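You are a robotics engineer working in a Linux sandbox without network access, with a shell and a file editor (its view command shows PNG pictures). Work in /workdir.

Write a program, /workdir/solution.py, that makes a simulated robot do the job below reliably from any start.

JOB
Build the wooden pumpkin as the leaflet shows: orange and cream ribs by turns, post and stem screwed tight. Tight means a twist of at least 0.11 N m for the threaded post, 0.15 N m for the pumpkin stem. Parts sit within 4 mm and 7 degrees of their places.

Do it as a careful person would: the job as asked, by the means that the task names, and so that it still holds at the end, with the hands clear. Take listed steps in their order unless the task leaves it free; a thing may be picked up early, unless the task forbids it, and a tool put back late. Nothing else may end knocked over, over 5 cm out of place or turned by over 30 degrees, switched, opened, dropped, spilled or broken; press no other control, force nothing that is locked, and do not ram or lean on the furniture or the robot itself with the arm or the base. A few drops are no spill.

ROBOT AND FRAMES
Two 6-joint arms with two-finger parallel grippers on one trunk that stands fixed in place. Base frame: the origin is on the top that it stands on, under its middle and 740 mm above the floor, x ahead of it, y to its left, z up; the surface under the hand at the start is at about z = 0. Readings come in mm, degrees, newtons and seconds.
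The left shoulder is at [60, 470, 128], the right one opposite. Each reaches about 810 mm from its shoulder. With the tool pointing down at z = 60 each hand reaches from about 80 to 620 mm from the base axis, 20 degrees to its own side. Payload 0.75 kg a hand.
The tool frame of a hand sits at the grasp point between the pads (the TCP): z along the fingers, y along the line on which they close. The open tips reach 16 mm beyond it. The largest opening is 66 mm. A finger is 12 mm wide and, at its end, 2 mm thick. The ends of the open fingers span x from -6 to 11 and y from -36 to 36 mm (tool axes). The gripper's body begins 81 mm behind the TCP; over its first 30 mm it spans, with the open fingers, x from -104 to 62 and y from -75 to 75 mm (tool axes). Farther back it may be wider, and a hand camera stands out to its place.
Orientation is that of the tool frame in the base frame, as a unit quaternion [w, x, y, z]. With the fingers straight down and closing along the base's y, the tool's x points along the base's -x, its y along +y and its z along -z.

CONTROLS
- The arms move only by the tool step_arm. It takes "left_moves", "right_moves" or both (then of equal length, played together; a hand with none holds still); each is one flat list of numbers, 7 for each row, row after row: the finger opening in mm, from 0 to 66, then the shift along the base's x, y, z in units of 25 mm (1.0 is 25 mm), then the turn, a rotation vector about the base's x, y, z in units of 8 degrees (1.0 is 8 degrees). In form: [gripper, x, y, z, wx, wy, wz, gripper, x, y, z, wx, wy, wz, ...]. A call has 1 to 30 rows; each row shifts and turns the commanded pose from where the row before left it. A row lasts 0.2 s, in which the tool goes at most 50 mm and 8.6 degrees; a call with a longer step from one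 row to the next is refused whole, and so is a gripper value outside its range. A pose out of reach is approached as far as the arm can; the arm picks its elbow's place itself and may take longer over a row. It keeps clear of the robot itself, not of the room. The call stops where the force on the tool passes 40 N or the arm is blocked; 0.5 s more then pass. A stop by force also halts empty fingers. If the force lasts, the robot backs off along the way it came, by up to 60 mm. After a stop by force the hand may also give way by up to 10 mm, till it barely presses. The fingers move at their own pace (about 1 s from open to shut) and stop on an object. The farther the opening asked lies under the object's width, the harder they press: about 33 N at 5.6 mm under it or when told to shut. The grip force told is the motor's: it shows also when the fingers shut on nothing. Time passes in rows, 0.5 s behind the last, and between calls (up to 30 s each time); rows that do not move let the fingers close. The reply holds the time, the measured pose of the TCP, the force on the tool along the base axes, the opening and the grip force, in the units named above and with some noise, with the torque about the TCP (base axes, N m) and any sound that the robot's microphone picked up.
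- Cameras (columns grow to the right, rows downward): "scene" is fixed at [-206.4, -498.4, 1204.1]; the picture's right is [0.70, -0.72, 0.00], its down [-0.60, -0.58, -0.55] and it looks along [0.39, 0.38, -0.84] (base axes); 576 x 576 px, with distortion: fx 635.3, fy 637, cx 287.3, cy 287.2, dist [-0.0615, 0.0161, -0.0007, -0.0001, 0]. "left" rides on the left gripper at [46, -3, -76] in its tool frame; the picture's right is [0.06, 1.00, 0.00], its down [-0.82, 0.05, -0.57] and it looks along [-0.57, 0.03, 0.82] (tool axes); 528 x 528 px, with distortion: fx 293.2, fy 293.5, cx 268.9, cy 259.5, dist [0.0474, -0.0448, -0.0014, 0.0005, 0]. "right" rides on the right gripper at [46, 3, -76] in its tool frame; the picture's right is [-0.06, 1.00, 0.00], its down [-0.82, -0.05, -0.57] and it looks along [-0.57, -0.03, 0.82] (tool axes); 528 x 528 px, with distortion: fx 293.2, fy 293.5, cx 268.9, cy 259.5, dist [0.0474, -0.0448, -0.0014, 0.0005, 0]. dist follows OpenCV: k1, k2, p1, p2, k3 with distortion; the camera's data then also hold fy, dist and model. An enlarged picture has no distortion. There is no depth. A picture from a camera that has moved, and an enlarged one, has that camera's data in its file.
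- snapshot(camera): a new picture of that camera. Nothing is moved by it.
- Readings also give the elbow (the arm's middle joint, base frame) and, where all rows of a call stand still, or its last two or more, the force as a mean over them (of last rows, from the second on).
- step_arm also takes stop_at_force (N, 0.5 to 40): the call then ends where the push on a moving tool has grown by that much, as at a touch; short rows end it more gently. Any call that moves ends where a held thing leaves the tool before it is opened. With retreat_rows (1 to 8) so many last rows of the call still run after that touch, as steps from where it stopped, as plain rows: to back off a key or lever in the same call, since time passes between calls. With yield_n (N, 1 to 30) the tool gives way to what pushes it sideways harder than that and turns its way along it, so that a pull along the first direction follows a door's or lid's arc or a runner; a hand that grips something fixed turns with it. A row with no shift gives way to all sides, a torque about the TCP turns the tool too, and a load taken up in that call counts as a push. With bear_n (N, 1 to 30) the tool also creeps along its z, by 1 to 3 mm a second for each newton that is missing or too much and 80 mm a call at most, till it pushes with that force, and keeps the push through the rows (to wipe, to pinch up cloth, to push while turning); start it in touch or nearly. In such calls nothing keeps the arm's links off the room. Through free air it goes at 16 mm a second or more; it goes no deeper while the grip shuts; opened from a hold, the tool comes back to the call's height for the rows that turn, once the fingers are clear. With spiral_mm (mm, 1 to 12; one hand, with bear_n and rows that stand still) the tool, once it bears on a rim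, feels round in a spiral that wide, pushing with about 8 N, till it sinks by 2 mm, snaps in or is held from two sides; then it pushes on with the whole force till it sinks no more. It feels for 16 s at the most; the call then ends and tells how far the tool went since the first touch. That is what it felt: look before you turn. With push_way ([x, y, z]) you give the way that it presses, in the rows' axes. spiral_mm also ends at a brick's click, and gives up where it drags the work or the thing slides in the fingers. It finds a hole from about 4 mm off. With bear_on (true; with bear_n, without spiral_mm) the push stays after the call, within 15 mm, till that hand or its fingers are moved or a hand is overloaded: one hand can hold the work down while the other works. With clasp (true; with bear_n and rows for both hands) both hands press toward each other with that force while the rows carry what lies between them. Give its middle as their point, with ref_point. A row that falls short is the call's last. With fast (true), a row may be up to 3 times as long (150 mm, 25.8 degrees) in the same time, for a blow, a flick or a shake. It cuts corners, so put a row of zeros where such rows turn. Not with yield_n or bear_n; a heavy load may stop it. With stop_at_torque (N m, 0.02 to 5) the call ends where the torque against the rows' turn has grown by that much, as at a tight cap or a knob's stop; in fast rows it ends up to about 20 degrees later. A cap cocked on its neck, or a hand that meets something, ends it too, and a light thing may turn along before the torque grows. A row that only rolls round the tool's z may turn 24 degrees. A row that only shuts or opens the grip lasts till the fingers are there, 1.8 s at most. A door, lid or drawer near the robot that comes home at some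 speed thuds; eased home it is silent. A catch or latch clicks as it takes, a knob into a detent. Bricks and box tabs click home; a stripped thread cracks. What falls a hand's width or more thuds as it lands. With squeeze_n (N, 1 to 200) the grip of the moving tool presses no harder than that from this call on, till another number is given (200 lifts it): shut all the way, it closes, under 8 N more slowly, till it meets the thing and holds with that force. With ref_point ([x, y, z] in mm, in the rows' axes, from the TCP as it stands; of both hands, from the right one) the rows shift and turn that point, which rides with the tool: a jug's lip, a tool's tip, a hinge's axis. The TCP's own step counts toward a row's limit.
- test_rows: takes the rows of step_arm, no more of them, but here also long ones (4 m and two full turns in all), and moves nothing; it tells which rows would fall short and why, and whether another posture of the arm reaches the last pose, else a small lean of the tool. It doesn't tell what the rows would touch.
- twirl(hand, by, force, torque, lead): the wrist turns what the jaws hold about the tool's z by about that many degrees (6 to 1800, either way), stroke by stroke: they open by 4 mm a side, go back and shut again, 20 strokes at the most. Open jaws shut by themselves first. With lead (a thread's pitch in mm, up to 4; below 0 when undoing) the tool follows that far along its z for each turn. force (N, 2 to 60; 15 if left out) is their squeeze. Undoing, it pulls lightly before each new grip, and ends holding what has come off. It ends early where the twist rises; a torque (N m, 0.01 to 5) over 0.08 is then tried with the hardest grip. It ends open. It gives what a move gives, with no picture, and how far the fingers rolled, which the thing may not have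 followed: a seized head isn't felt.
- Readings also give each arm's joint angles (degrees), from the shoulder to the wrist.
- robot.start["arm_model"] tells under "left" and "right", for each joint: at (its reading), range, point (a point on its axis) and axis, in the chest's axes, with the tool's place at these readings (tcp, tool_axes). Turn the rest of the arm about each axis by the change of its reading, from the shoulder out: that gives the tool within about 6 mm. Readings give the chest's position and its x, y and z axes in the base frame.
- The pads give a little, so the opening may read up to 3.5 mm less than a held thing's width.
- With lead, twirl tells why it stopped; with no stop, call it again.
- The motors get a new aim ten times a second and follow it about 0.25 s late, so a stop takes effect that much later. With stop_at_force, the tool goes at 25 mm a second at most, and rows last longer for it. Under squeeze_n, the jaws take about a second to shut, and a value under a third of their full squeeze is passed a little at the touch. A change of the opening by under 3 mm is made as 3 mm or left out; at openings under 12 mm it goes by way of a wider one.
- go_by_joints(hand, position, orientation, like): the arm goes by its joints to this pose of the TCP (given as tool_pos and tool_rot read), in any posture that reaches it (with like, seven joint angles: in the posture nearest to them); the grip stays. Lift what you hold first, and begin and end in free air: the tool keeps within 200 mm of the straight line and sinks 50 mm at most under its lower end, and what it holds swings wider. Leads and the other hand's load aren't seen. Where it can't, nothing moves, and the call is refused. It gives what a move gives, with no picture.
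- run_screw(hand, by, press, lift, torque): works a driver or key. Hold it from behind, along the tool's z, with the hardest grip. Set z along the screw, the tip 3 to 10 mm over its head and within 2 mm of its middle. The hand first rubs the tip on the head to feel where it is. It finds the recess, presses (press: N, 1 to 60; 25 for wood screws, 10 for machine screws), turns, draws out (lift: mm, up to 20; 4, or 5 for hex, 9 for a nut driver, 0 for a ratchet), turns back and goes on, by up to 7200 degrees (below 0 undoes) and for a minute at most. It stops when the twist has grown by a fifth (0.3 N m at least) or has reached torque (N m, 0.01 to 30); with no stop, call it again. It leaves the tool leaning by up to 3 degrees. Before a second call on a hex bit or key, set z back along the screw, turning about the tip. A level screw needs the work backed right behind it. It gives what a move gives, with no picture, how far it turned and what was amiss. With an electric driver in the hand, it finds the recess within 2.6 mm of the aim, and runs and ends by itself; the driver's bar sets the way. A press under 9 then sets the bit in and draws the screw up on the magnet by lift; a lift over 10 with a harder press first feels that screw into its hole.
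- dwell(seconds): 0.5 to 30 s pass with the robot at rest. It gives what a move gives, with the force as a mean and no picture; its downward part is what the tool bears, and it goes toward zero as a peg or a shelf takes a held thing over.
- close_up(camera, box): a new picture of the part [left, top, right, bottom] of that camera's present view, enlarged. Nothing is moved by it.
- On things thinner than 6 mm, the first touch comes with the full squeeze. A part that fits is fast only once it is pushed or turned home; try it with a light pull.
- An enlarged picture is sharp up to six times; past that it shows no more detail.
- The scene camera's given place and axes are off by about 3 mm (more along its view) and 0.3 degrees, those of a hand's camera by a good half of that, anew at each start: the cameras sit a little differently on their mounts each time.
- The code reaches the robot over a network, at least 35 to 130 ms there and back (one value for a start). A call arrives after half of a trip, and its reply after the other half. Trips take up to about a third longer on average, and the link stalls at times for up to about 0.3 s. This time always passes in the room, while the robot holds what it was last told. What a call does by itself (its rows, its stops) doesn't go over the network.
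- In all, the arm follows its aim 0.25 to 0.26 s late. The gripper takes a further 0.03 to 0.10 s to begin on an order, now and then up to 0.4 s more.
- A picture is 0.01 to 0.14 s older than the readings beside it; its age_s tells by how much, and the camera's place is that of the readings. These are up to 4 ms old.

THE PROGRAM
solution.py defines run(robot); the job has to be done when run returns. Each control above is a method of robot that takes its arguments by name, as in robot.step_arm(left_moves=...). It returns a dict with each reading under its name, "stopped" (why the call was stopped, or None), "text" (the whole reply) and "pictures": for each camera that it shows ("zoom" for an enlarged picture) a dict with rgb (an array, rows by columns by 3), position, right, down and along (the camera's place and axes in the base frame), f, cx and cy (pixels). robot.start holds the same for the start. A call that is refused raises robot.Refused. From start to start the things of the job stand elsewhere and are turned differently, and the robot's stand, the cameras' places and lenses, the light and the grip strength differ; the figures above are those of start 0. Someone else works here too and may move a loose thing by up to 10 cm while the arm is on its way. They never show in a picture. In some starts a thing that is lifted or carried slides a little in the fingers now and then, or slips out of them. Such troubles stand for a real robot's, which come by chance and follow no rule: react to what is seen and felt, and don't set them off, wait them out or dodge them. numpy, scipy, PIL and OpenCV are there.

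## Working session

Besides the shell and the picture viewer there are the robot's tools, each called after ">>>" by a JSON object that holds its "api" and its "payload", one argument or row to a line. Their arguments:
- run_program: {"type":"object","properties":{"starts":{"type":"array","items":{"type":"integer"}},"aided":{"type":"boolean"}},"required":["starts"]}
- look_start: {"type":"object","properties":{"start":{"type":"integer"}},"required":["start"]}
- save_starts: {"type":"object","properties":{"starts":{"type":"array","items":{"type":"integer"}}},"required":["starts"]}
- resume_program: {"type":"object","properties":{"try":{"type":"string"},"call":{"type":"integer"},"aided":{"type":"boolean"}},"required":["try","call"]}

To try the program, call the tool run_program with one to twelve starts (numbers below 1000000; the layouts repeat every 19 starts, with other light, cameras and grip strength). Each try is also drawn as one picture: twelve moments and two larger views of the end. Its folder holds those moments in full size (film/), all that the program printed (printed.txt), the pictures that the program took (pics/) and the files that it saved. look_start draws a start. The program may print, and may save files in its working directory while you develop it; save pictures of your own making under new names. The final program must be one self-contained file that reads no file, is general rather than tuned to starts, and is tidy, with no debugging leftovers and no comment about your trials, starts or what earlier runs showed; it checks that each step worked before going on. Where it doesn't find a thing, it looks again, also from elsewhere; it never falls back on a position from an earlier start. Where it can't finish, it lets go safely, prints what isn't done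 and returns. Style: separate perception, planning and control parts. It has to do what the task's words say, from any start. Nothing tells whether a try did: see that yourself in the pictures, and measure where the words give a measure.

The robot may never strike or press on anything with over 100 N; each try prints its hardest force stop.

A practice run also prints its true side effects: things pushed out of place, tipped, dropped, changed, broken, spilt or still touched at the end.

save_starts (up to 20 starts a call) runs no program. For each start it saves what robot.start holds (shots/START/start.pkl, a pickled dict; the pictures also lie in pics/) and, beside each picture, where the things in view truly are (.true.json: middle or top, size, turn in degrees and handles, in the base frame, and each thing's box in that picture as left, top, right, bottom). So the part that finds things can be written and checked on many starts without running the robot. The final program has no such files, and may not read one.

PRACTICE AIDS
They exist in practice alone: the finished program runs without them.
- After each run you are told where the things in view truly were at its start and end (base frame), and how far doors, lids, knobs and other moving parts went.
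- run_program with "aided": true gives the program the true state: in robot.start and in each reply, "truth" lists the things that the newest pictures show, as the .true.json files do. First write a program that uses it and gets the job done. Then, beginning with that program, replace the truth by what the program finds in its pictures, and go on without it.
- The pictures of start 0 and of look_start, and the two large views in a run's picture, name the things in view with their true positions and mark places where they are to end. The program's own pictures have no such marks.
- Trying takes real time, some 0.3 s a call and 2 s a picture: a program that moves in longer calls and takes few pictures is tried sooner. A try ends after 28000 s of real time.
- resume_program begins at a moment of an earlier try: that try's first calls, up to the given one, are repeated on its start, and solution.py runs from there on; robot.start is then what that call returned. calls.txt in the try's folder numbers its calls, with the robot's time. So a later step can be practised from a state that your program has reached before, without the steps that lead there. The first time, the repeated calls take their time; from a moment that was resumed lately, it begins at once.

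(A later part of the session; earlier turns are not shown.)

>>> {"api": "run_program", "payload": {
  "starts": [0,2,3,4,5,6],
  "aided": true
}}

```text
start 0: the program ran to its end; ended at 1172 s after 951 calls; force stops 0; side effects: rp crown is still touched; picture: runs/030_start0/film.png
truly, at the start (base frame, mm): round pumpkin base middle [248.0, -5.0, 19.0], turned -89.0 degrees; orange rib middle [401.0, 407.0, 78.0], turned -145.0 degrees; cream rib middle [452.0, 335.0, 78.0], turned -145.0 degrees; orange rib middle [426.0, 371.0, 78.0], turned -145.0 degrees; cream rib middle [417.0, -289.0, 78.0], turned 154.0 degrees; orange rib middle [436.0, -249.0, 78.0], turned 154.0 degrees; cream rib middle [477.0, 299.0, 78.0], turned -145.0 degrees; orange rib middle [398.0, -328.0, 78.0], turned 154.0 degrees; cream rib middle [378.0, -368.0, 78.0], turned 154.0 degrees; green crown middle [294.0, 163.0, 11.0], turned -92.0 degrees; wooden leaf middle [97.0, -290.0, 43.0], turned -174.0 degrees; wooden leaf middle [101.0, -334.0, 43.0], turned -174.0 degrees; threaded post middle [497.0, 259.0, 81.0], turned 125.0 degrees; pumpkin stem middle [159.0, -142.0, 22.0], turned 103.0 degrees; long rib rack middle [446.0, 331.0, 11.0], turned -55.0 degrees; short rib rack middle [401.0, -306.0, 11.0], turned -116.0 degrees
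truly, at the end (base frame, mm): round pumpkin base middle [249.0, -4.0, 19.0], turned -90.0 degrees; orange rib middle [294.0, 41.0, 80.0], turned 45.0 degrees; cream rib middle [313.0, -1.0, 80.0], turned 0.0 degrees; orange rib middle [204.0, 41.0, 80.0], turned 135.0 degrees; cream rib middle [250.0, -67.0, 80.0], turned -90.0 degrees; orange rib middle [294.0, -48.0, 80.0], turned -45.0 degrees; cream rib middle [249.0, 60.0, 80.0], turned 90.0 degrees; orange rib middle [204.0, -49.0, 80.0], turned -136.0 degrees; cream rib middle [186.0, -4.0, 80.0], turned -180.0 degrees; green crown middle [250.0, -1.0, 177.0], turned -133.0 degrees; wooden leaf middle [97.0, -290.0, 43.0], turned -174.0 degrees; wooden leaf middle [101.0, -334.0, 43.0], turned -174.0 degrees; threaded post middle [249.0, -4.0, 99.0], turned 121.0 degrees; pumpkin stem middle [159.0, -142.0, 22.0], turned 103.0 degrees; short rib rack middle [400.0, -306.0, 11.0], turned -116.0 degrees; leaf block middle [122.0, -310.0, 11.0], turned -84.0 degrees
0.75/0.60 rib:0.88/0.86/0.83 rib:0.92/0.00/0.79 rib:0.83/0.00/0.60 rib:0.91/0.78/0.72 post:0.80/0.78/0.67 | orange rib[-0.1  0.   0.  -0.6  0.1 -0. ] cream rib[-0.   0.   0.  -2.1 -0.3  0. ] cam[ 0.   0.  -0.6  0.   0.   0. ]
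[943  1163s cpu  72]    gauge [1.46 2.59 4.81] [ 0.24 -0.34  0.18] sup 0.87 [-1.05  0.54  0.04  0.02 -0.22 -0.39]
[951  1172s cpu  72]    pressed 0.4 calls 8 [ 5.6 -8.7  6.9] [0.29 0.64 0.66 0.08 0.2  0.19]
Traceback (most recent call last):
  File "solution.py", line 1936, in run
    c.mount(w.crown,w.post,[turn(z=45*sl[r])@shift(z=CROWN_SEAT) for r in w.ribs if r.material=='orange']); dump(c,'crown')
    ~~~~~~~^^^^^^^^^^^^^^^^^^^^^^^^^^^^^^^^^^^^^^^^^^^^^^^^^^^^^^^^^^^^^^^^^^^^^^^^^^^^^^^^^^^^^^^^^^^^^^^
  File "solution.py", line 1806, in mount
    self.insert(plan.arm, onto, seat)
    ~~~~~~~~~~~^^^^^^^^^^^^^^^^^^^^^^
  File "solution.py", line 1741, in insert
    raise Trouble(f"the {part.name} does not go in")
<run_path>.Trouble: the crown does not go in

start 2: the program ran to its end; ended at 1026 s after 866 calls; force stops 0; side effects: none; picture: runs/030_start2/film.png
truly, at the start (base frame, mm): round pumpkin base middle [260.0, -64.0, 19.0], turned -83.0 degrees; orange rib middle [414.0, 403.0, 78.0], turned 149.0 degrees; cream rib middle [368.0, 327.0, 78.0], turned 149.0 degrees; orange rib middle [391.0, 365.0, 78.0], turned 149.0 degrees; cream rib middle [500.0, -279.0, 78.0], turned -143.0 degrees; orange rib middle [474.0, -243.0, 78.0], turned -143.0 degrees; cream rib middle [346.0, 289.0, 78.0], turned 149.0 degrees; orange rib middle [526.0, -314.0, 78.0], turned -143.0 degrees; cream rib middle [553.0, -349.0, 78.0], turned -143.0 degrees; green crown middle [232.0, 92.0, 11.0], turned -92.0 degrees; wooden leaf middle [182.0, -272.0, 43.0], turned -161.0 degrees; wooden leaf middle [197.0, -314.0, 43.0], turned -161.0 degrees; threaded post middle [318.0, 255.0, 81.0], turned 59.0 degrees; pumpkin stem middle [335.0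, -230.0, 22.0], turned 70.0 degrees; short rib rack middle [508.0, -300.0, 11.0], turned -53.0 degrees; long rib rack middle [363.0, 330.0, 11.0], turned -121.0 degrees
truly, at the end (base frame, mm): round pumpkin base middle [259.0, -63.0, 19.0], turned -83.0 degrees; orange rib middle [209.0, -24.0, 80.0], turned 142.0 degrees; cream rib middle [267.0, -126.0, 80.0], turned -83.0 degrees; orange rib middle [298.0, -13.0, 80.0], turned 53.0 degrees; cream rib middle [196.0, -71.0, 80.0], turned -173.0 degrees; orange rib middle [220.0, -113.0, 80.0], turned -128.0 degrees; cream rib middle [251.0, 0.0, 80.0], turned 98.0 degrees; orange rib middle [309.0, -102.0, 80.0], turned -38.0 degrees; cream rib middle [322.0, -55.0, 80.0], turned 7.0 degrees; green crown middle [258.0, -63.0, 153.0], turned -29.0 degrees; wooden leaf middle [182.0, -272.0, 43.0], turned -161.0 degrees; wooden leaf middle [197.0, -314.0, 43.0], turned -161.0 degrees; threaded post middle [259.0, -63.0, 99.0], turned -82.0 degrees; pumpkin stem middle [335.0, -230.0, 22.0], turned 70.0 degrees; leaf block middle [212.0, -285.0, 11.0], turned -71.0 degrees; short rib rack middle [508.0, -300.0, 11.0], turned -53.0 degrees
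se:0.43/0.38/0.00 rib:0.84/0.71/0.47 rib:0.00/0.73/0.48 rib:0.00/0.75/0.64 rib:0.00/0.67/0.72 rib:0.83/0.73/0.56 rib:0.81/0.70/0.53 rib:0.00/0.72/0.75 rib:0.00/0.74/0.68 post:0.00/0.61/0.00 | crown[ 0.7  0.7 -0.4  1.  -0.2  8.1] cream rib[-0.1  0.2  0.5  0.2  0.2  0.9] orange rib[-0.   0.1 -0.4  0.  -0.6  0.4] right[ 0.7 -0.2 -0.7 -0.3 -0.4  0.1]
[866  1026s cpu  69]    gauge [ -0.88  -0.08 -24.41] [ 1.   -0.18  8.12] sup 0.94
[866  1026s cpu  69]    NOT-SEATED crown [ 0.65  0.75 -0.41  1.   -0.18  8.12]
[866  1026s cpu  69] CHECKPOINT crown call 866
Traceback (most recent call last):
  File "solution.py", line 1937, in run
    c.mount(w.stem,w.post,[shift(z=CROWN_SEAT+21)]); dump(c,'stem'); c.tighten(w.stem,w.post,shift(z=CROWN_SEAT+21),STEM_TWIST); dump(c,'tight')
    ~~~~~~~^^^^^^^^^^^^^^^^^^^^^^^^^^^^^^^^^^^^^^^^
  File "solution.py", line 1803, in mount
    raise Trouble(f"no hand can take the {part.name} to its place")
<run_path>.Trouble: no hand can take the stem to its place

start 3: the program ran to its end; ended at 1412 s after 1209 calls; force stops 0; side effects: none; picture: runs/030_start3/film.png
truly, at the start (base frame, mm): round pumpkin base middle [241.0, -21.0, 19.0], turned -103.0 degrees; orange rib middle [259.0, 379.0, 78.0], turned -144.0 degrees; cream rib middle [311.0, 307.0, 78.0], turned -144.0 degrees; orange rib middle [285.0, 343.0, 78.0], turned -144.0 degrees; cream rib middle [372.0, -285.0, 78.0], turned 173.0 degrees; orange rib middle [378.0, -242.0, 78.0], turned 173.0 degrees; cream rib middle [337.0, 272.0, 78.0], turned -144.0 degrees; orange rib middle [367.0, -329.0, 78.0], turned 173.0 degrees; cream rib middle [361.0, -373.0, 78.0], turned 173.0 degrees; green crown middle [250.0, 140.0, 11.0], turned -90.0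 degrees; wooden leaf middle [192.0, -281.0, 43.0], turned -172.0 degrees; wooden leaf middle [198.0, -324.0, 43.0], turned -172.0 degrees; threaded post middle [357.0, 232.0, 81.0], turned 126.0 degrees; pumpkin stem middle [209.0, -186.0, 22.0], turned 104.0 degrees; short rib rack middle [363.0, -306.0, 11.0], turned -97.0 degrees; long rib rack middle [306.0, 304.0, 11.0], turned -54.0 degrees
truly, at the end (base frame, mm): round pumpkin base middle [242.0, -21.0, 19.0], turned -103.0 degrees; orange rib middle [295.0, 13.0, 80.0], turned 32.0 degrees; cream rib middle [180.0, -7.0, 80.0], turned 167.0 degrees; orange rib middle [208.0, 32.0, 80.0], turned 122.0 degrees; cream rib middle [303.0, -35.0, 80.0], turned -13.0 degrees; orange rib middle [188.0, -55.0, 80.0], turned -148.0 degrees; cream rib middle [255.0, 40.0, 80.0], turned 77.0 degrees; orange rib middle [275.0, -75.0, 80.0], turned -58.0 degrees; cream rib middle [228.0, -83.0, 80.0], turned -103.0 degrees; green crown middle [242.0, -20.0, 153.0], turned -155.0 degrees; wooden leaf middle [281.0, -2.0, 184.0], turned 25.0 degrees; wooden leaf middle [202.0, -39.0, 184.0], turned -155.0 degrees; threaded post middle [242.0, -21.0, 99.0], turned -174.0 degrees; pumpkin stem middle [242.0, -21.0, 186.0], turned 94.0 degrees; leaf pane middle [280.0, -939.0, 66.0], turned 0.0 degrees; figure rack middle [390.0, 905.0, 37.0], turned -90.0 degrees
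eaf[-0.1  0.   0.  -1.4  2.1  1.3] crown[-0.1  0.1  0.1  0.1  0.6 -0.3] stem[ 0.1 -0.  -0.1  0.7  0.5 -0. ] cam[-0. -0.  1.  0. -0.  0.] left[ 0.3 -0.7  0.2 -0.4 -0.1 -0.1]
[1201  1394s cpu  94]    gauge [  0.71  -1.06 -12.68] [ 0.37  1.51 -1.57] sup 0.71 [-0.81 -0.78 -0.55  0.8   0.01  1.75]
[1201  1394s cpu  94] release right crown
[1207  1399s cpu  95]   fit f1207_147 leaf:0.74/0.76/0.83 base:0.67/0.00/0.62 rib:0.69/0.11/0.47 rib:0.67/0.00/0.68 rib:0.90/0.70/0.88 rib:0.82/0.00/0.00 rib:0.89/0.76/0.76 rib:0.70/0.11/0.38 rib:0.00/0.69/0.33 rib:0.75/0.50/0.89 leaf:0.80/0.88/0.27 post:0.88/0.00/0.00 crown:0.86/0.80/0.82 stem:0.80/0.81/0.57 | leaf[-0.   0.8  0.1  0.6  3.1 -0.5] orange rib[-0.  -0.2 -0.2  0.6  0.3 -0.6] orange rib[ 0.1 -0.1 -0.5 -0.1  0.7 -0.1] leaf[ 0.1  0.1  0.1 -1.1  2.3  0.6] stem[-0.1  0.   0.1  1.1  0.5  0. ]
[1207  1399s cpu  95]    gauge [  1.01  -0.6  -11.89] [ 0.63  3.09 -0.53] sup 0.80
[1207  1399s cpu  95]    SEATED leaf [-0.01  0.85  0.09  0.63  3.09 -0.53]

start 4: the program ran to its end; ended at 123 s after 49 calls; force stops 0; side effects: none; picture: runs/030_start4/film.png
truly, at the start (base frame, mm): round pumpkin base middle [226.0, -47.0, 19.0], turned -63.0 degrees; orange rib middle [405.0, 426.0, 78.0], turned 164.0 degrees; cream rib middle [381.0, 341.0, 78.0], turned 164.0 degrees; orange rib middle [393.0, 383.0, 78.0], turned 164.0 degrees; cream rib middle [474.0, -237.0, 78.0], turned -168.0 degrees; orange rib middle [465.0, -194.0, 78.0], turned -168.0 degrees; cream rib middle [369.0, 298.0, 78.0], turned 164.0 degrees; orange rib middle [483.0, -280.0, 78.0], turned -168.0 degrees; cream rib middle [492.0, -324.0, 78.0], turned -168.0 degrees; green crown middle [303.0, 141.0, 11.0], turned -120.0 degrees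; wooden leaf middle [113.0, -254.0, 43.0], turned 180.0 degrees; wooden leaf middle [113.0, -298.0, 43.0], turned 180.0 degrees; threaded post middle [351.0, 258.0, 81.0], turned 74.0 degrees; pumpkin stem middle [214.0, -215.0, 22.0], turned 63.0 degrees; long rib rack middle [375.0, 343.0, 11.0], turned -106.0 degrees; short rib rack middle [472.0, -260.0, 11.0], turned -78.0 degrees
truly, at the end (base frame, mm): round pumpkin base middle [226.0, -47.0, 19.0], turned -63.0 degrees; orange rib middle [405.0, 426.0, 78.0], turned 164.0 degrees; cream rib middle [381.0, 341.0, 78.0], turned 164.0 degrees; orange rib middle [393.0, 383.0, 78.0], turned 164.0 degrees; cream rib middle [474.0, -237.0, 78.0], turned -168.0 degrees; orange rib middle [465.0, -194.0, 78.0], turned -168.0 degrees; cream rib middle [369.0, 298.0, 78.0], turned 164.0 degrees; orange rib middle [483.0, -280.0, 78.0], turned -168.0 degrees; cream rib middle [492.0, -324.0, 78.0], turned -168.0 degrees; green crown middle [303.0, 141.0, 11.0], turned -120.0 degrees; wooden leaf middle [113.0, -254.0, 43.0], turned 180.0 degrees; wooden leaf middle [113.0, -298.0, 43.0], turned 180.0 degrees; threaded post middle [351.0, 258.0, 81.0], turned 74.0 degrees; pumpkin stem middle [214.0, -215.0, 22.0], turned 63.0 degrees; long rib rack middle [375.0, 343.0, 11.0], turned -106.0 degrees; pumpkin leaflet middle [670.0, -32.0, 133.0], turned -95.0 degrees
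 rib:0.00 rib:0.03 rib:0.17 rib:0.30 post:0.37 | cream rib[ 0.   0.1 -0.   0.4 -0.5  1. ]
[ 49   122s cpu  25]   fit f0049_38 rack:0.05 rib:0.00 rib:0.07 rib:0.13 rib:0.31 post:0.31 | long rack[ 0. -1. -0. -0.  0. -1.] cream rib[ 0.  -0.   0.1  0.5  0.6 -0.1]
[ 49   122s cpu  25] TROUBLE in pick : the post is not where it was
Traceback (most recent call last):
  File "solution.py", line 1933, in run
    seat=c.mount(w.post,w.base,[np.eye(4)]); c.tighten(w.post,w.base,np.eye(4),POST_TWIST); dump(c,'post')
  File "solution.py", line 1804, in mount
    self.pick(plan.arm, part, plan.grasp)
    ~~~~~~~~~^^^^^^^^^^^^^^^^^^^^^^^^^^^^
  File "solution.py", line 1877, in g
    try: return f(s,*a,**k)
                ~^^^^^^^^^^
  File "solution.py", line 1663, in pick
    self.reach_for(arm, part, grasp)
    ~~~~~~~~~~~~~~^^^^^^^^^^^^^^^^^^
  File "solution.py", line 1657, in reach_for
    raise Trouble(f"the {part.name} is not where it was")
<run_path>.Trouble: the post is not where it was

start 5: the program ran to its end; ended at 1418 s after 1184 calls; force stops 0; side effects: none; picture: runs/030_start5/film.png
truly, at the start (base frame, mm): round pumpkin base middle [212.0, -77.0, 19.0], turned -94.0 degrees; orange rib middle [431.0, 369.0, 78.0], turned 160.0 degrees; cream rib middle [401.0, 286.0, 78.0], turned 160.0 degrees; orange rib middle [416.0, 328.0, 78.0], turned 160.0 degrees; cream rib middle [517.0, -250.0, 78.0], turned 165.0 degrees; orange rib middle [528.0, -207.0, 78.0], turned 165.0 degrees; cream rib middle [386.0, 245.0, 78.0], turned 160.0 degrees; orange rib middle [506.0, -292.0, 78.0], turned 165.0 degrees; cream rib middle [495.0, -335.0, 78.0], turned 165.0 degrees; green crown middle [195.0, 122.0, 11.0], turned -92.0 degrees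; wooden leaf middle [273.0, -322.0, 43.0], turned 149.0 degrees; wooden leaf middle [250.0, -360.0, 43.0], turned 149.0 degrees; threaded post middle [365.0, 206.0, 81.0], turned 70.0 degrees; pumpkin stem middle [229.0, -223.0, 22.0], turned 116.0 degrees; long rib rack middle [395.0, 289.0, 11.0], turned -110.0 degrees; short rib rack middle [505.0, -269.0, 11.0], turned -105.0 degrees
truly, at the end (base frame, mm): round pumpkin base middle [214.0, -79.0, 19.0], turned -96.0 degrees; orange rib middle [207.0, -142.0, 80.0], turned -96.0 degrees; cream rib middle [263.0, -39.0, 80.0], turned 40.0 degrees; orange rib middle [220.0, -16.0, 80.0], turned 85.0 degrees; cream rib middle [256.0, -127.0, 80.0], turned -51.0 degrees; orange rib middle [277.0, -85.0, 80.0], turned -6.0 degrees; cream rib middle [165.0, -119.0, 80.0], turned -141.0 degrees; orange rib middle [151.0, -73.0, 80.0], turned 174.0 degrees; cream rib middle [174.0, -30.0, 80.0], turned 129.0 degrees; green crown middle [213.0, -79.0, 153.0], turned -104.0 degrees; wooden leaf middle [223.0, -36.0, 184.0], turned 76.0 degrees; wooden leaf middle [203.0, -122.0, 184.0], turned -103.0 degrees; threaded post middle [214.0, -79.0, 99.0], turned 175.0 degrees; pumpkin stem middle [214.0, -79.0, 186.0], turned 109.0 degrees; turkey head middle [465.0, 820.0, 55.0], turned -90.0 degrees; turkey wing middle [267.0, 820.0, 27.0], turned -180.0 degrees
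 -0.  -0.4  2.   0. ] stem[ 0.1 -0.   0.  -0.9 -0.1  0. ]
[1176  1400s cpu  93]    gauge [ -0.45   0.64 -12.07] [0.36 0.64 0.63] sup 0.87 [-0.72  0.3   0.89  0.09 -1.13 -0.22]
[1176  1400s cpu  93] release right crown
[1182  1404s cpu  94]   fit f1182_144 leaf:0.00/0.71/0.90 base:0.50/0.00/0.58 rib:0.00/0.80/0.77 rib:0.47/0.00/0.69 rib:0.00/0.00/0.50 rib:0.89/0.00/0.86 rib:0.00/0.00/0.68 rib:0.00/0.53/0.89 rib:0.93/0.00/0.73 rib:0.90/0.00/0.00 leaf:0.00/0.79/0.00 post:0.84/0.00/0.79 crown:0.80/0.78/0.75 stem:0.25/0.89/0.80 | leaf[ 0.1  0.1  0.1  0.3  2.9 -0.7] orange rib[-0.5  0.1  0.4  0.1  1.   0.2] cream rib[-0.   0.  -0.  -1.2 -0.1 -0.3] cream rib[-0.   0.1 -0.5  0.1 -0.9  0.3] orange rib[-0.   0.3  0.1 -0.1 -0.3  0.7] cream rib[-0.1 -0.1  0.1 -2.  -0.2  0.1] leaf[0.1 0.1 0.1 0.1 2.5 0. ] right[ 0.  -0.3  0.7 -0.2  0.1  0.3]
[1182  1404s cpu  94]    gauge [  0.28   0.42 -11.84] [ 0.33  2.86 -0.68] sup 0.82
[1182  1404s cpu  94]    SEATED leaf [ 0.13  0.11  0.15  0.33  2.86 -0.68]

start 6: the program ran to its end; ended at 30 s after 12 calls; force stops 0; side effects: none; picture: runs/030_start6/film.png
truly, at the start (base frame, mm): round pumpkin base middle [229.0, -83.0, 19.0], turned -93.0 degrees; orange rib middle [371.0, 407.0, 78.0], turned -157.0 degrees; cream rib middle [406.0, 326.0, 78.0], turned -157.0 degrees; orange rib middle [389.0, 367.0, 78.0], turned -157.0 degrees; cream rib middle [441.0, -277.0, 78.0], turned -141.0 degrees; orange rib middle [414.0, -243.0, 78.0], turned -141.0 degrees; cream rib middle [424.0, 286.0, 78.0], turned -157.0 degrees; orange rib middle [469.0, -311.0, 78.0], turned -141.0 degrees; cream rib middle [497.0, -345.0, 78.0], turned -141.0 degrees; green crown middle [233.0, 145.0, 11.0], turned -88.0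 degrees; wooden leaf middle [214.0, -294.0, 43.0], turned -149.0 degrees; wooden leaf middle [236.0, -332.0, 43.0], turned -149.0 degrees; threaded post middle [435.0, 243.0, 81.0], turned 113.0 degrees; pumpkin stem middle [245.0, -214.0, 22.0], turned 88.0 degrees; long rib rack middle [400.0, 324.0, 11.0], turned -67.0 degrees; leaf block middle [245.0, -301.0, 11.0], turned -59.0 degrees
truly, at the end (base frame, mm): round pumpkin base middle [229.0, -83.0, 19.0], turned -93.0 degrees; orange rib middle [371.0, 407.0, 78.0], turned -157.0 degrees; cream rib middle [406.0, 326.0, 78.0], turned -157.0 degrees; orange rib middle [389.0, 367.0, 78.0], turned -157.0 degrees; cream rib middle [441.0, -277.0, 78.0], turned -141.0 degrees; orange rib middle [414.0, -243.0, 78.0], turned -141.0 degrees; cream rib middle [424.0, 286.0, 78.0], turned -157.0 degrees; orange rib middle [469.0, -311.0, 78.0], turned -141.0 degrees; cream rib middle [497.0, -345.0, 78.0], turned -141.0 degrees; green crown middle [233.0, 145.0, 11.0], turned -88.0 degrees; wooden leaf middle [214.0, -294.0, 43.0], turned -149.0 degrees; wooden leaf middle [236.0, -332.0, 43.0], turned -149.0 degrees; threaded post middle [435.0, 243.0, 81.0], turned 113.0 degrees; pumpkin stem middle [245.0, -214.0, 22.0], turned 88.0 degrees; turkey wing middle [267.0, 820.0, 27.0], turned -180.0 degrees; turkey head middle [465.0, 820.0, 55.0], turned -90.0 degrees
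ack:0.72 rib:0.91 rib:0.89 rib:0.91 rib:0.91 | short rack[ 0.6  0.8  0.   0.   0.  -1.1] orange rib[-0.2 -0.7  0.4  0.1 -0.  -0. ]
[ 10    11s cpu  18]   fit f0010_4 stem:0.76 | stem[ 0.8 -0.9  0.  -0.  -0.   0. ]
[ 11    11s cpu  19]   fit f0011_5 block:0.89 leaf:0.81 leaf:0.84 | leaf block[-0.2  1.2  0.  -0.   0.  -0.5] leaf[ 0.3 -0.6  0.2 -1.3  3.  -0.2] leaf[ 0.2 -0.4  0.2 -1.3  3.2 -0.2]
[ 12    11s cpu  19]   fit f0012_6 crown:0.90 | crown[ 0.9 -2.6  0.   0.  -0.  11.7]
[ 12    11s cpu  19]   fit f0012_7 crown:0.89 | crown[-0.1  0.1  0.  -0.  -0.   2.2]
Traceback (most recent call last):
  File "solution.py", line 1932, in run
    _D.save=False; c.survey(); _D.save=True; dump(c,'survey')
                   ~~~~~~~~^^
  File "solution.py", line 1569, in survey
    self.find_missing()
    ~~~~~~~~~~~~~~~~~^^
  File "solution.py", line 1580, in find_missing
    raise Trouble("not found: " + ", ".join(thing.name for thing in self.world.missing))
<run_path>.Trouble: not found: base
```

```bash
cd /workdir; for d in $(ls -d runs/* | tail -6); do echo == $d $(grep -c " SEATED" $d/printed.txt); grep -e NOT-SEATED -e TROUBLE -e STOPPED -e "Trouble:" -e Error $d/printed.txt | cut -c1-150; done
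```

```text
== runs/030_start0 10
<run_path>.Trouble: the crown does not go in
== runs/030_start2 10
[866  1026s cpu  69]    NOT-SEATED crown [ 0.65  0.75 -0.41  1.   -0.18  8.12]
<run_path>.Trouble: no hand can take the stem to its place
== runs/030_start3 15
== runs/030_start4 0
[ 49   122s cpu  25] TROUBLE in pick : the post is not where it was
<run_path>.Trouble: the post is not where it was
== runs/030_start5 15
== runs/030_start6 0
<run_path>.Trouble: not found: base
```

```bash
cd /workdir && for s in 0 2 3 5; do echo == $s; awk '/pick .* crown/{f=1} f' runs/030_start$s/printed.txt | grep -v -e "  fit" -e CHECK -e "^ " -e Trace | cut -c1-150 | head -$([ $s = 5 -o $s = 2 ] && echo 12 || echo 26); done; for s in 3 5; do awk '/pick .* crown/{f=1} f' runs/030_start$s/printed.txt | grep -o -e " crown\[[^]]*\]" -e "stroke .*" -e "pick .*" -e "release.*" | tr '\n' ' '; echo; done
```

```text
== 0
[828  1043s cpu  64] pick left crown
[840  1061s cpu  64]    took 57.0 32.8
[847  1069s cpu  64] hover left post
[854  1087s cpu  66]    gauge [ 2.59 -0.33 10.85] [ 0.45 -0.51  1.11] sup 0.84 [-1.06  0.49  0.1  -0.08 -0.15 -0.24]
[862  1093s cpu  66]    gauge [ 1.4   2.06 15.92] [ 0.15 -0.45  1.18] sup 0.85 [-1.05  0.48  0.04 -0.27 -0.24 -0.19]
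[867  1096s cpu  67]    gauge [ 0.61  2.3  15.97] [ 1.11 -0.69  2.8 ] sup 0.89 [-1.14  0.68 -0.18  0.06  0.22 -1.8 ]
[874  1102s cpu  68]    gauge [ 1.65  2.46 15.89] [-0.66  0.51 -0.49] sup 0.85 [-1.07  0.57 -0.02 -0.09 -0.18 -0.89]
[881  1107s cpu  69]    gauge [1.4  2.17 4.42] [-0.56  0.41 -0.81] sup 0.87 [-1.06  0.52  0.01  0.03 -0.17 -0.44]
[888  1115s cpu  69]    pressed 0.1 calls 7 [  6.1 -10.8   6. ] [0.26 0.57 0.36 0.08 0.14 0.21]
[894  1118s cpu  70]    gauge [0.94 2.1  5.06] [-0.14 -0.31 -0.2 ] sup 0.85 [-1.07  0.48  0.06 -0.22 -0.15 -0.22]
[902  1128s cpu  70]    pressed 0.2 calls 8 [  4.5 -11.5   6.3] [0.25 0.57 0.51 0.08 0.21 0.2 ]
[912  1135s cpu  70]    gauge [0.91 1.39 6.96] [ 0.76 -0.36  1.24] sup 0.89 [-1.14  0.7  -0.17  0.15  0.17 -1.83]
[918  1142s cpu  71]    pressed 0.4 calls 6 [  4.7 -13.1   5.9] [0.29 0.6  0.5  0.08 0.19 0.23]
[927  1148s cpu  71]    gauge [1.31 1.91 5.11] [-1.15  0.36 -1.04] sup 0.90 [-1.06  0.56  0.01  0.22 -0.18 -0.57]
[933  1156s cpu  71]    pressed 0.0 calls 6 [  4.7 -10.6   6.6] [0.36 0.56 0.47 0.11 0.18 0.3 ]
[943  1163s cpu  72]    gauge [1.46 2.59 4.81] [ 0.24 -0.34  0.18] sup 0.87 [-1.05  0.54  0.04  0.02 -0.22 -0.39]
[951  1172s cpu  72]    pressed 0.4 calls 8 [ 5.6 -8.7  6.9] [0.29 0.64 0.66 0.08 0.2  0.19]
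<run_path>.Trouble: the crown does not go in

== 2
[786   938s cpu  64] pick left crown
[801   957s cpu  65]    took 57.0 32.6
[808   965s cpu  65] hover left post
[816   986s cpu  66]    gauge [-0.6   2.73  9.94] [-0.95  0.43 -1.03] sup 0.92 [ 1.82  0.13 -0.02 -0.62  0.57  1.34]
[824   991s cpu  67]    gauge [-2.23 -0.31 15.76] [ 0.12 -0.29  0.42] sup 0.91 [ 1.78  0.14  0.05 -0.61  0.62  1.52]
[828   993s cpu  67]    gauge [-1.1  -0.44 16.22] [0.1  0.05 0.4 ] sup 0.91 [ 1.78  0.15  0.11 -0.74  0.65  1.55]
[834   997s cpu  68]    gauge [-1.35  0.31  4.06] [ 0.22 -0.06  1.07] sup 0.89 [ 1.82  0.11  0.11 -0.95  0.54  1.31]
[857  1020s cpu  68]    pressed 24.8 calls 23 [ 4.2 -3.3 12.7] [0.27 0.82 0.54 0.09 0.08 0.22]
[860  1020s cpu  69]    gauge [ -0.7   -0.95 -24.35] [1.25 0.89 0.33] sup 0.92 [1.71 0.25 0.06 0.57 0.83 2.24]
[860  1020s cpu  69] release left post
[866  1026s cpu  69]    gauge [ -0.88  -0.08 -24.41] [ 1.   -0.18  8.12] sup 0.94
[866  1026s cpu  69]    NOT-SEATED crown [ 0.65  0.75 -0.41  1.   -0.18  8.12]
== 3
[835   978s cpu  66] pick left crown
[845   997s cpu  67]    took 57.1 20.0
[852  1004s cpu  67] hover left post
[860  1027s cpu  68]    gauge [ 0.15 -0.89 13.96] [-2.17  0.98 -0.94] sup 0.85 [ 0.74  0.66 -0.04 -0.09 -2.77  1.19]
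[865  1030s cpu  69]    gauge [-1.31 -0.8  15.95] [0.52 0.26 0.21] sup 0.86 [ 0.74  0.7  -0.08  0.27 -2.73  1.35]
[871  1034s cpu  70]    gauge [-1.6  -0.2   5.63] [ 2.4  -0.14  1.65] sup 0.94 [ 0.55  0.76 -0.43  0.55 -1.44 -0.02]
[886  1049s cpu  70]    pressed 24.0 calls 15 [  5.8 -15.4   8.1] [0.36 0.57 0.28 0.07 0.03 0.27]
[889  1049s cpu  70]    gauge [  0.48  -0.69 -23.97] [1.8  0.47 1.8 ] sup 0.90 [ 0.47  0.84 -0.49  1.09 -1.41 -0.19]
[889  1049s cpu  70] release left post
[895  1054s cpu  71]    gauge [ -0.05   0.3  -24.32] [0.37 0.77 1.56] sup 0.93
[895  1054s cpu  71]    SEATED crown [ 0.01  0.34 -0.32  0.37  0.77  1.56]
[895  1054s cpu  71] pick right stem
[905  1070s cpu  72]    took 23.1 19.9
[912  1078s cpu  72] hover right post
[918  1095s cpu  73]    gauge [-0.16  1.91 11.06] [-0.96 -0.22  0.14] sup 0.93 [ 1.   -0.52  0.15 -0.28 -0.7  -0.37]
[925  1100s cpu  74]    gauge [-0.58  0.21  6.09] [-1.2  -0.19  0.96] sup 0.93 [ 1.08 -0.52  0.03 -0.28 -1.   -0.79]
[934  1109s cpu  74]    pressed 6.2 calls 9 [4.8 9.4 7.9] [0.31 0.54 0.42 0.07 0.06 0.29]
[937  1109s cpu  75]    gauge [ 0.13 -0.2  -6.48] [ 0.2  -0.1   1.22] sup 0.95 [ 1.08 -0.22  0.39  0.56 -0.73 -1.39]
[937  1109s cpu  75] release right post
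[943  1114s cpu  75]    gauge [  0.17  -0.18 -11.71] [0.27 0.62 0.  ] sup 0.88
[943  1114s cpu  75]    SEATED stem [ 0.24  0.05 -0.71  0.27  0.62  0.  ]
[943  1114s cpu  75] screw_down right stem post
[963  1135s cpu  77]    gauge [ 0.39  0.6  -5.87] [ -0.33  -0.37 -45.  ] sup 0.87
[985  1160s cpu  77]    stroke 0.057 friction 0.091 calls 17 gap 22.5
[991  1166s cpu  78]    gauge [ 0.26  0.45 -6.97] [  0.24   0.66 -45.  ] sup 0.86
[1010  1189s cpu  78]    stroke 0.041 friction 0.091 calls 16 gap 22.5
== 5
[758   937s cpu  64] pick left crown
[767   950s cpu  65]    took 57.1 21.2
[774   957s cpu  65] hover left post
[781   974s cpu  66]    gauge [ 0.68 -0.01  7.78] [ 0.77 -1.41 -0.5 ] sup 0.97 [ 1.19 -0.3  -1.19  0.04 -0.11  0.13]
[790   981s cpu  67]    gauge [-0.61  0.35 16.03] [-0.45  0.96  0.19] sup 0.96 [ 1.16 -0.31 -1.14  0.03 -0.13  0.04]
[796   985s cpu  68]    gauge [-0.56 -0.91  5.1 ] [-0.57  1.15  0.32] sup 0.96 [ 1.21 -0.32 -1.15  0.11 -0.19  0.02]
[814  1003s cpu  68]    pressed 25.0 calls 18 [ 2.1 -1.2 14.4] [0.25 0.81 0.48 0.12 0.11 0.26]
[817  1003s cpu  69]    gauge [ -0.33  -0.9  -23.8 ] [-1.3   1.54  1.14] sup 0.96 [ 0.81 -0.18 -1.21  0.3   1.52  0.01]
[817  1003s cpu  69] release left post
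[823  1008s cpu  69]    gauge [ -0.38  -0.4  -24.15] [ 0.15 -0.08  1.21] sup 0.96
[823  1008s cpu  69]    SEATED crown [-0.42  0.37 -0.15  0.15 -0.08  1.21]
[823  1008s cpu  69] pick right stem
pick left crown  crown[ 2.6 -0.9 -0.   0.   0.   4. ]  crown[-1.5  1.4  0.  -0.   0.  -2.4] release left post  crown[ 0.   0.3 -0.3  0.4  0.8  1.6] pick right stem release right post  crown[ 0.2  0.1 -0.3 -1.  -0.3 -0. ]  crown[ 0.3  0.  -0.1  0.2 -1.  -1.5]  crown[-0.3 -0.1  0.2 -0.4  0.9  0.5] stroke 0.057 friction 0.091 calls 17 gap 22.5  crown[-0.1 -0.1  0.1 -0.2  0.4  1. ] stroke 0.041 friction 0.091 calls 16 gap 22.5 stroke 0.053 friction 0.091 calls 17 gap 22.5 stroke 0.066 friction 0.091 calls 17 gap 22.7 stroke 0.241 friction 0.091 calls 10 gap 22.9  crown[ 0.3 -0.1 -0.2 -0.8 -0.7 -5.4] pick right leaf  crown[-0.1 -0.1  0.3  0.2  0.2 -2.9]  crown[-0.  -0.  -0.2 -0.2  1.   0.1] release right crown  crown[ 0.1  0.1  0.1 -0.1  0.2  0.7] pick right leaf  crown[-0.1  0.1  0.1  0.1  0.6 -0.3] release right crown 
pick left crown  crown[-0.2 -0.5  0.  -0.   0.   2.3]  crown[ 0.4  0.6  0.  -0.   0.   0.3] release left post  crown[-0.4  0.4 -0.2  0.1 -0.1  1.2] pick right stem  crown[ 0.4 -0.2  0.   0.  -0.1 -1.9] release right post  crown[ 0.   0.4 -0.  -0.4 -0.4  1.4]  crown[ 0.2 -0.4 -0.8  0.3 -0.6  1.9]  crown[-0.   0.   0.2 -0.1  0.3 -1.3] stroke 0.046 friction 0.09 calls 17 gap 22.4 stroke 0.054 friction 0.09 calls 17 gap 22.4 stroke 0.072 friction 0.09 calls 16 gap 22.4 stroke 0.048 friction 0.09 calls 17 gap 22.7 stroke 0.155 friction 0.09 calls 14 gap 22.4  crown[ 0.1  0.1 -0.2  0.6 -1.   0.4] stroke 0.181 friction 0.09 calls 6 gap 22.7  crown[-0.   0.   0.1  0.5  0.2 -1.4] stroke 0.223 friction 0.09 calls 2 gap 22.4  crown[ 0.  -0.   0.   0.1 -0.2 -6.2] pick right leaf  crown[-0.3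 -0.1  0.1  0.3 -0.  -1. ]  crown[ 0.  -0.1 -0.1 -0.1  0.1 -0.7]  crown[-0.1  0.  -0.  -0.3  0.6 -0.7] release right crown  crown[ 0.1  0.1 -0.   0.8  0.7  0.4] pick right leaf  crown[ 0.3  0.3 -0.1 -0.1  0.7  1.4]  crown[ 0.   0.  -0.   0.   0.8  0.3]  crown[ 0.1 -0.1  0.  -0.1  0.7 -0. ] release right crown 
```

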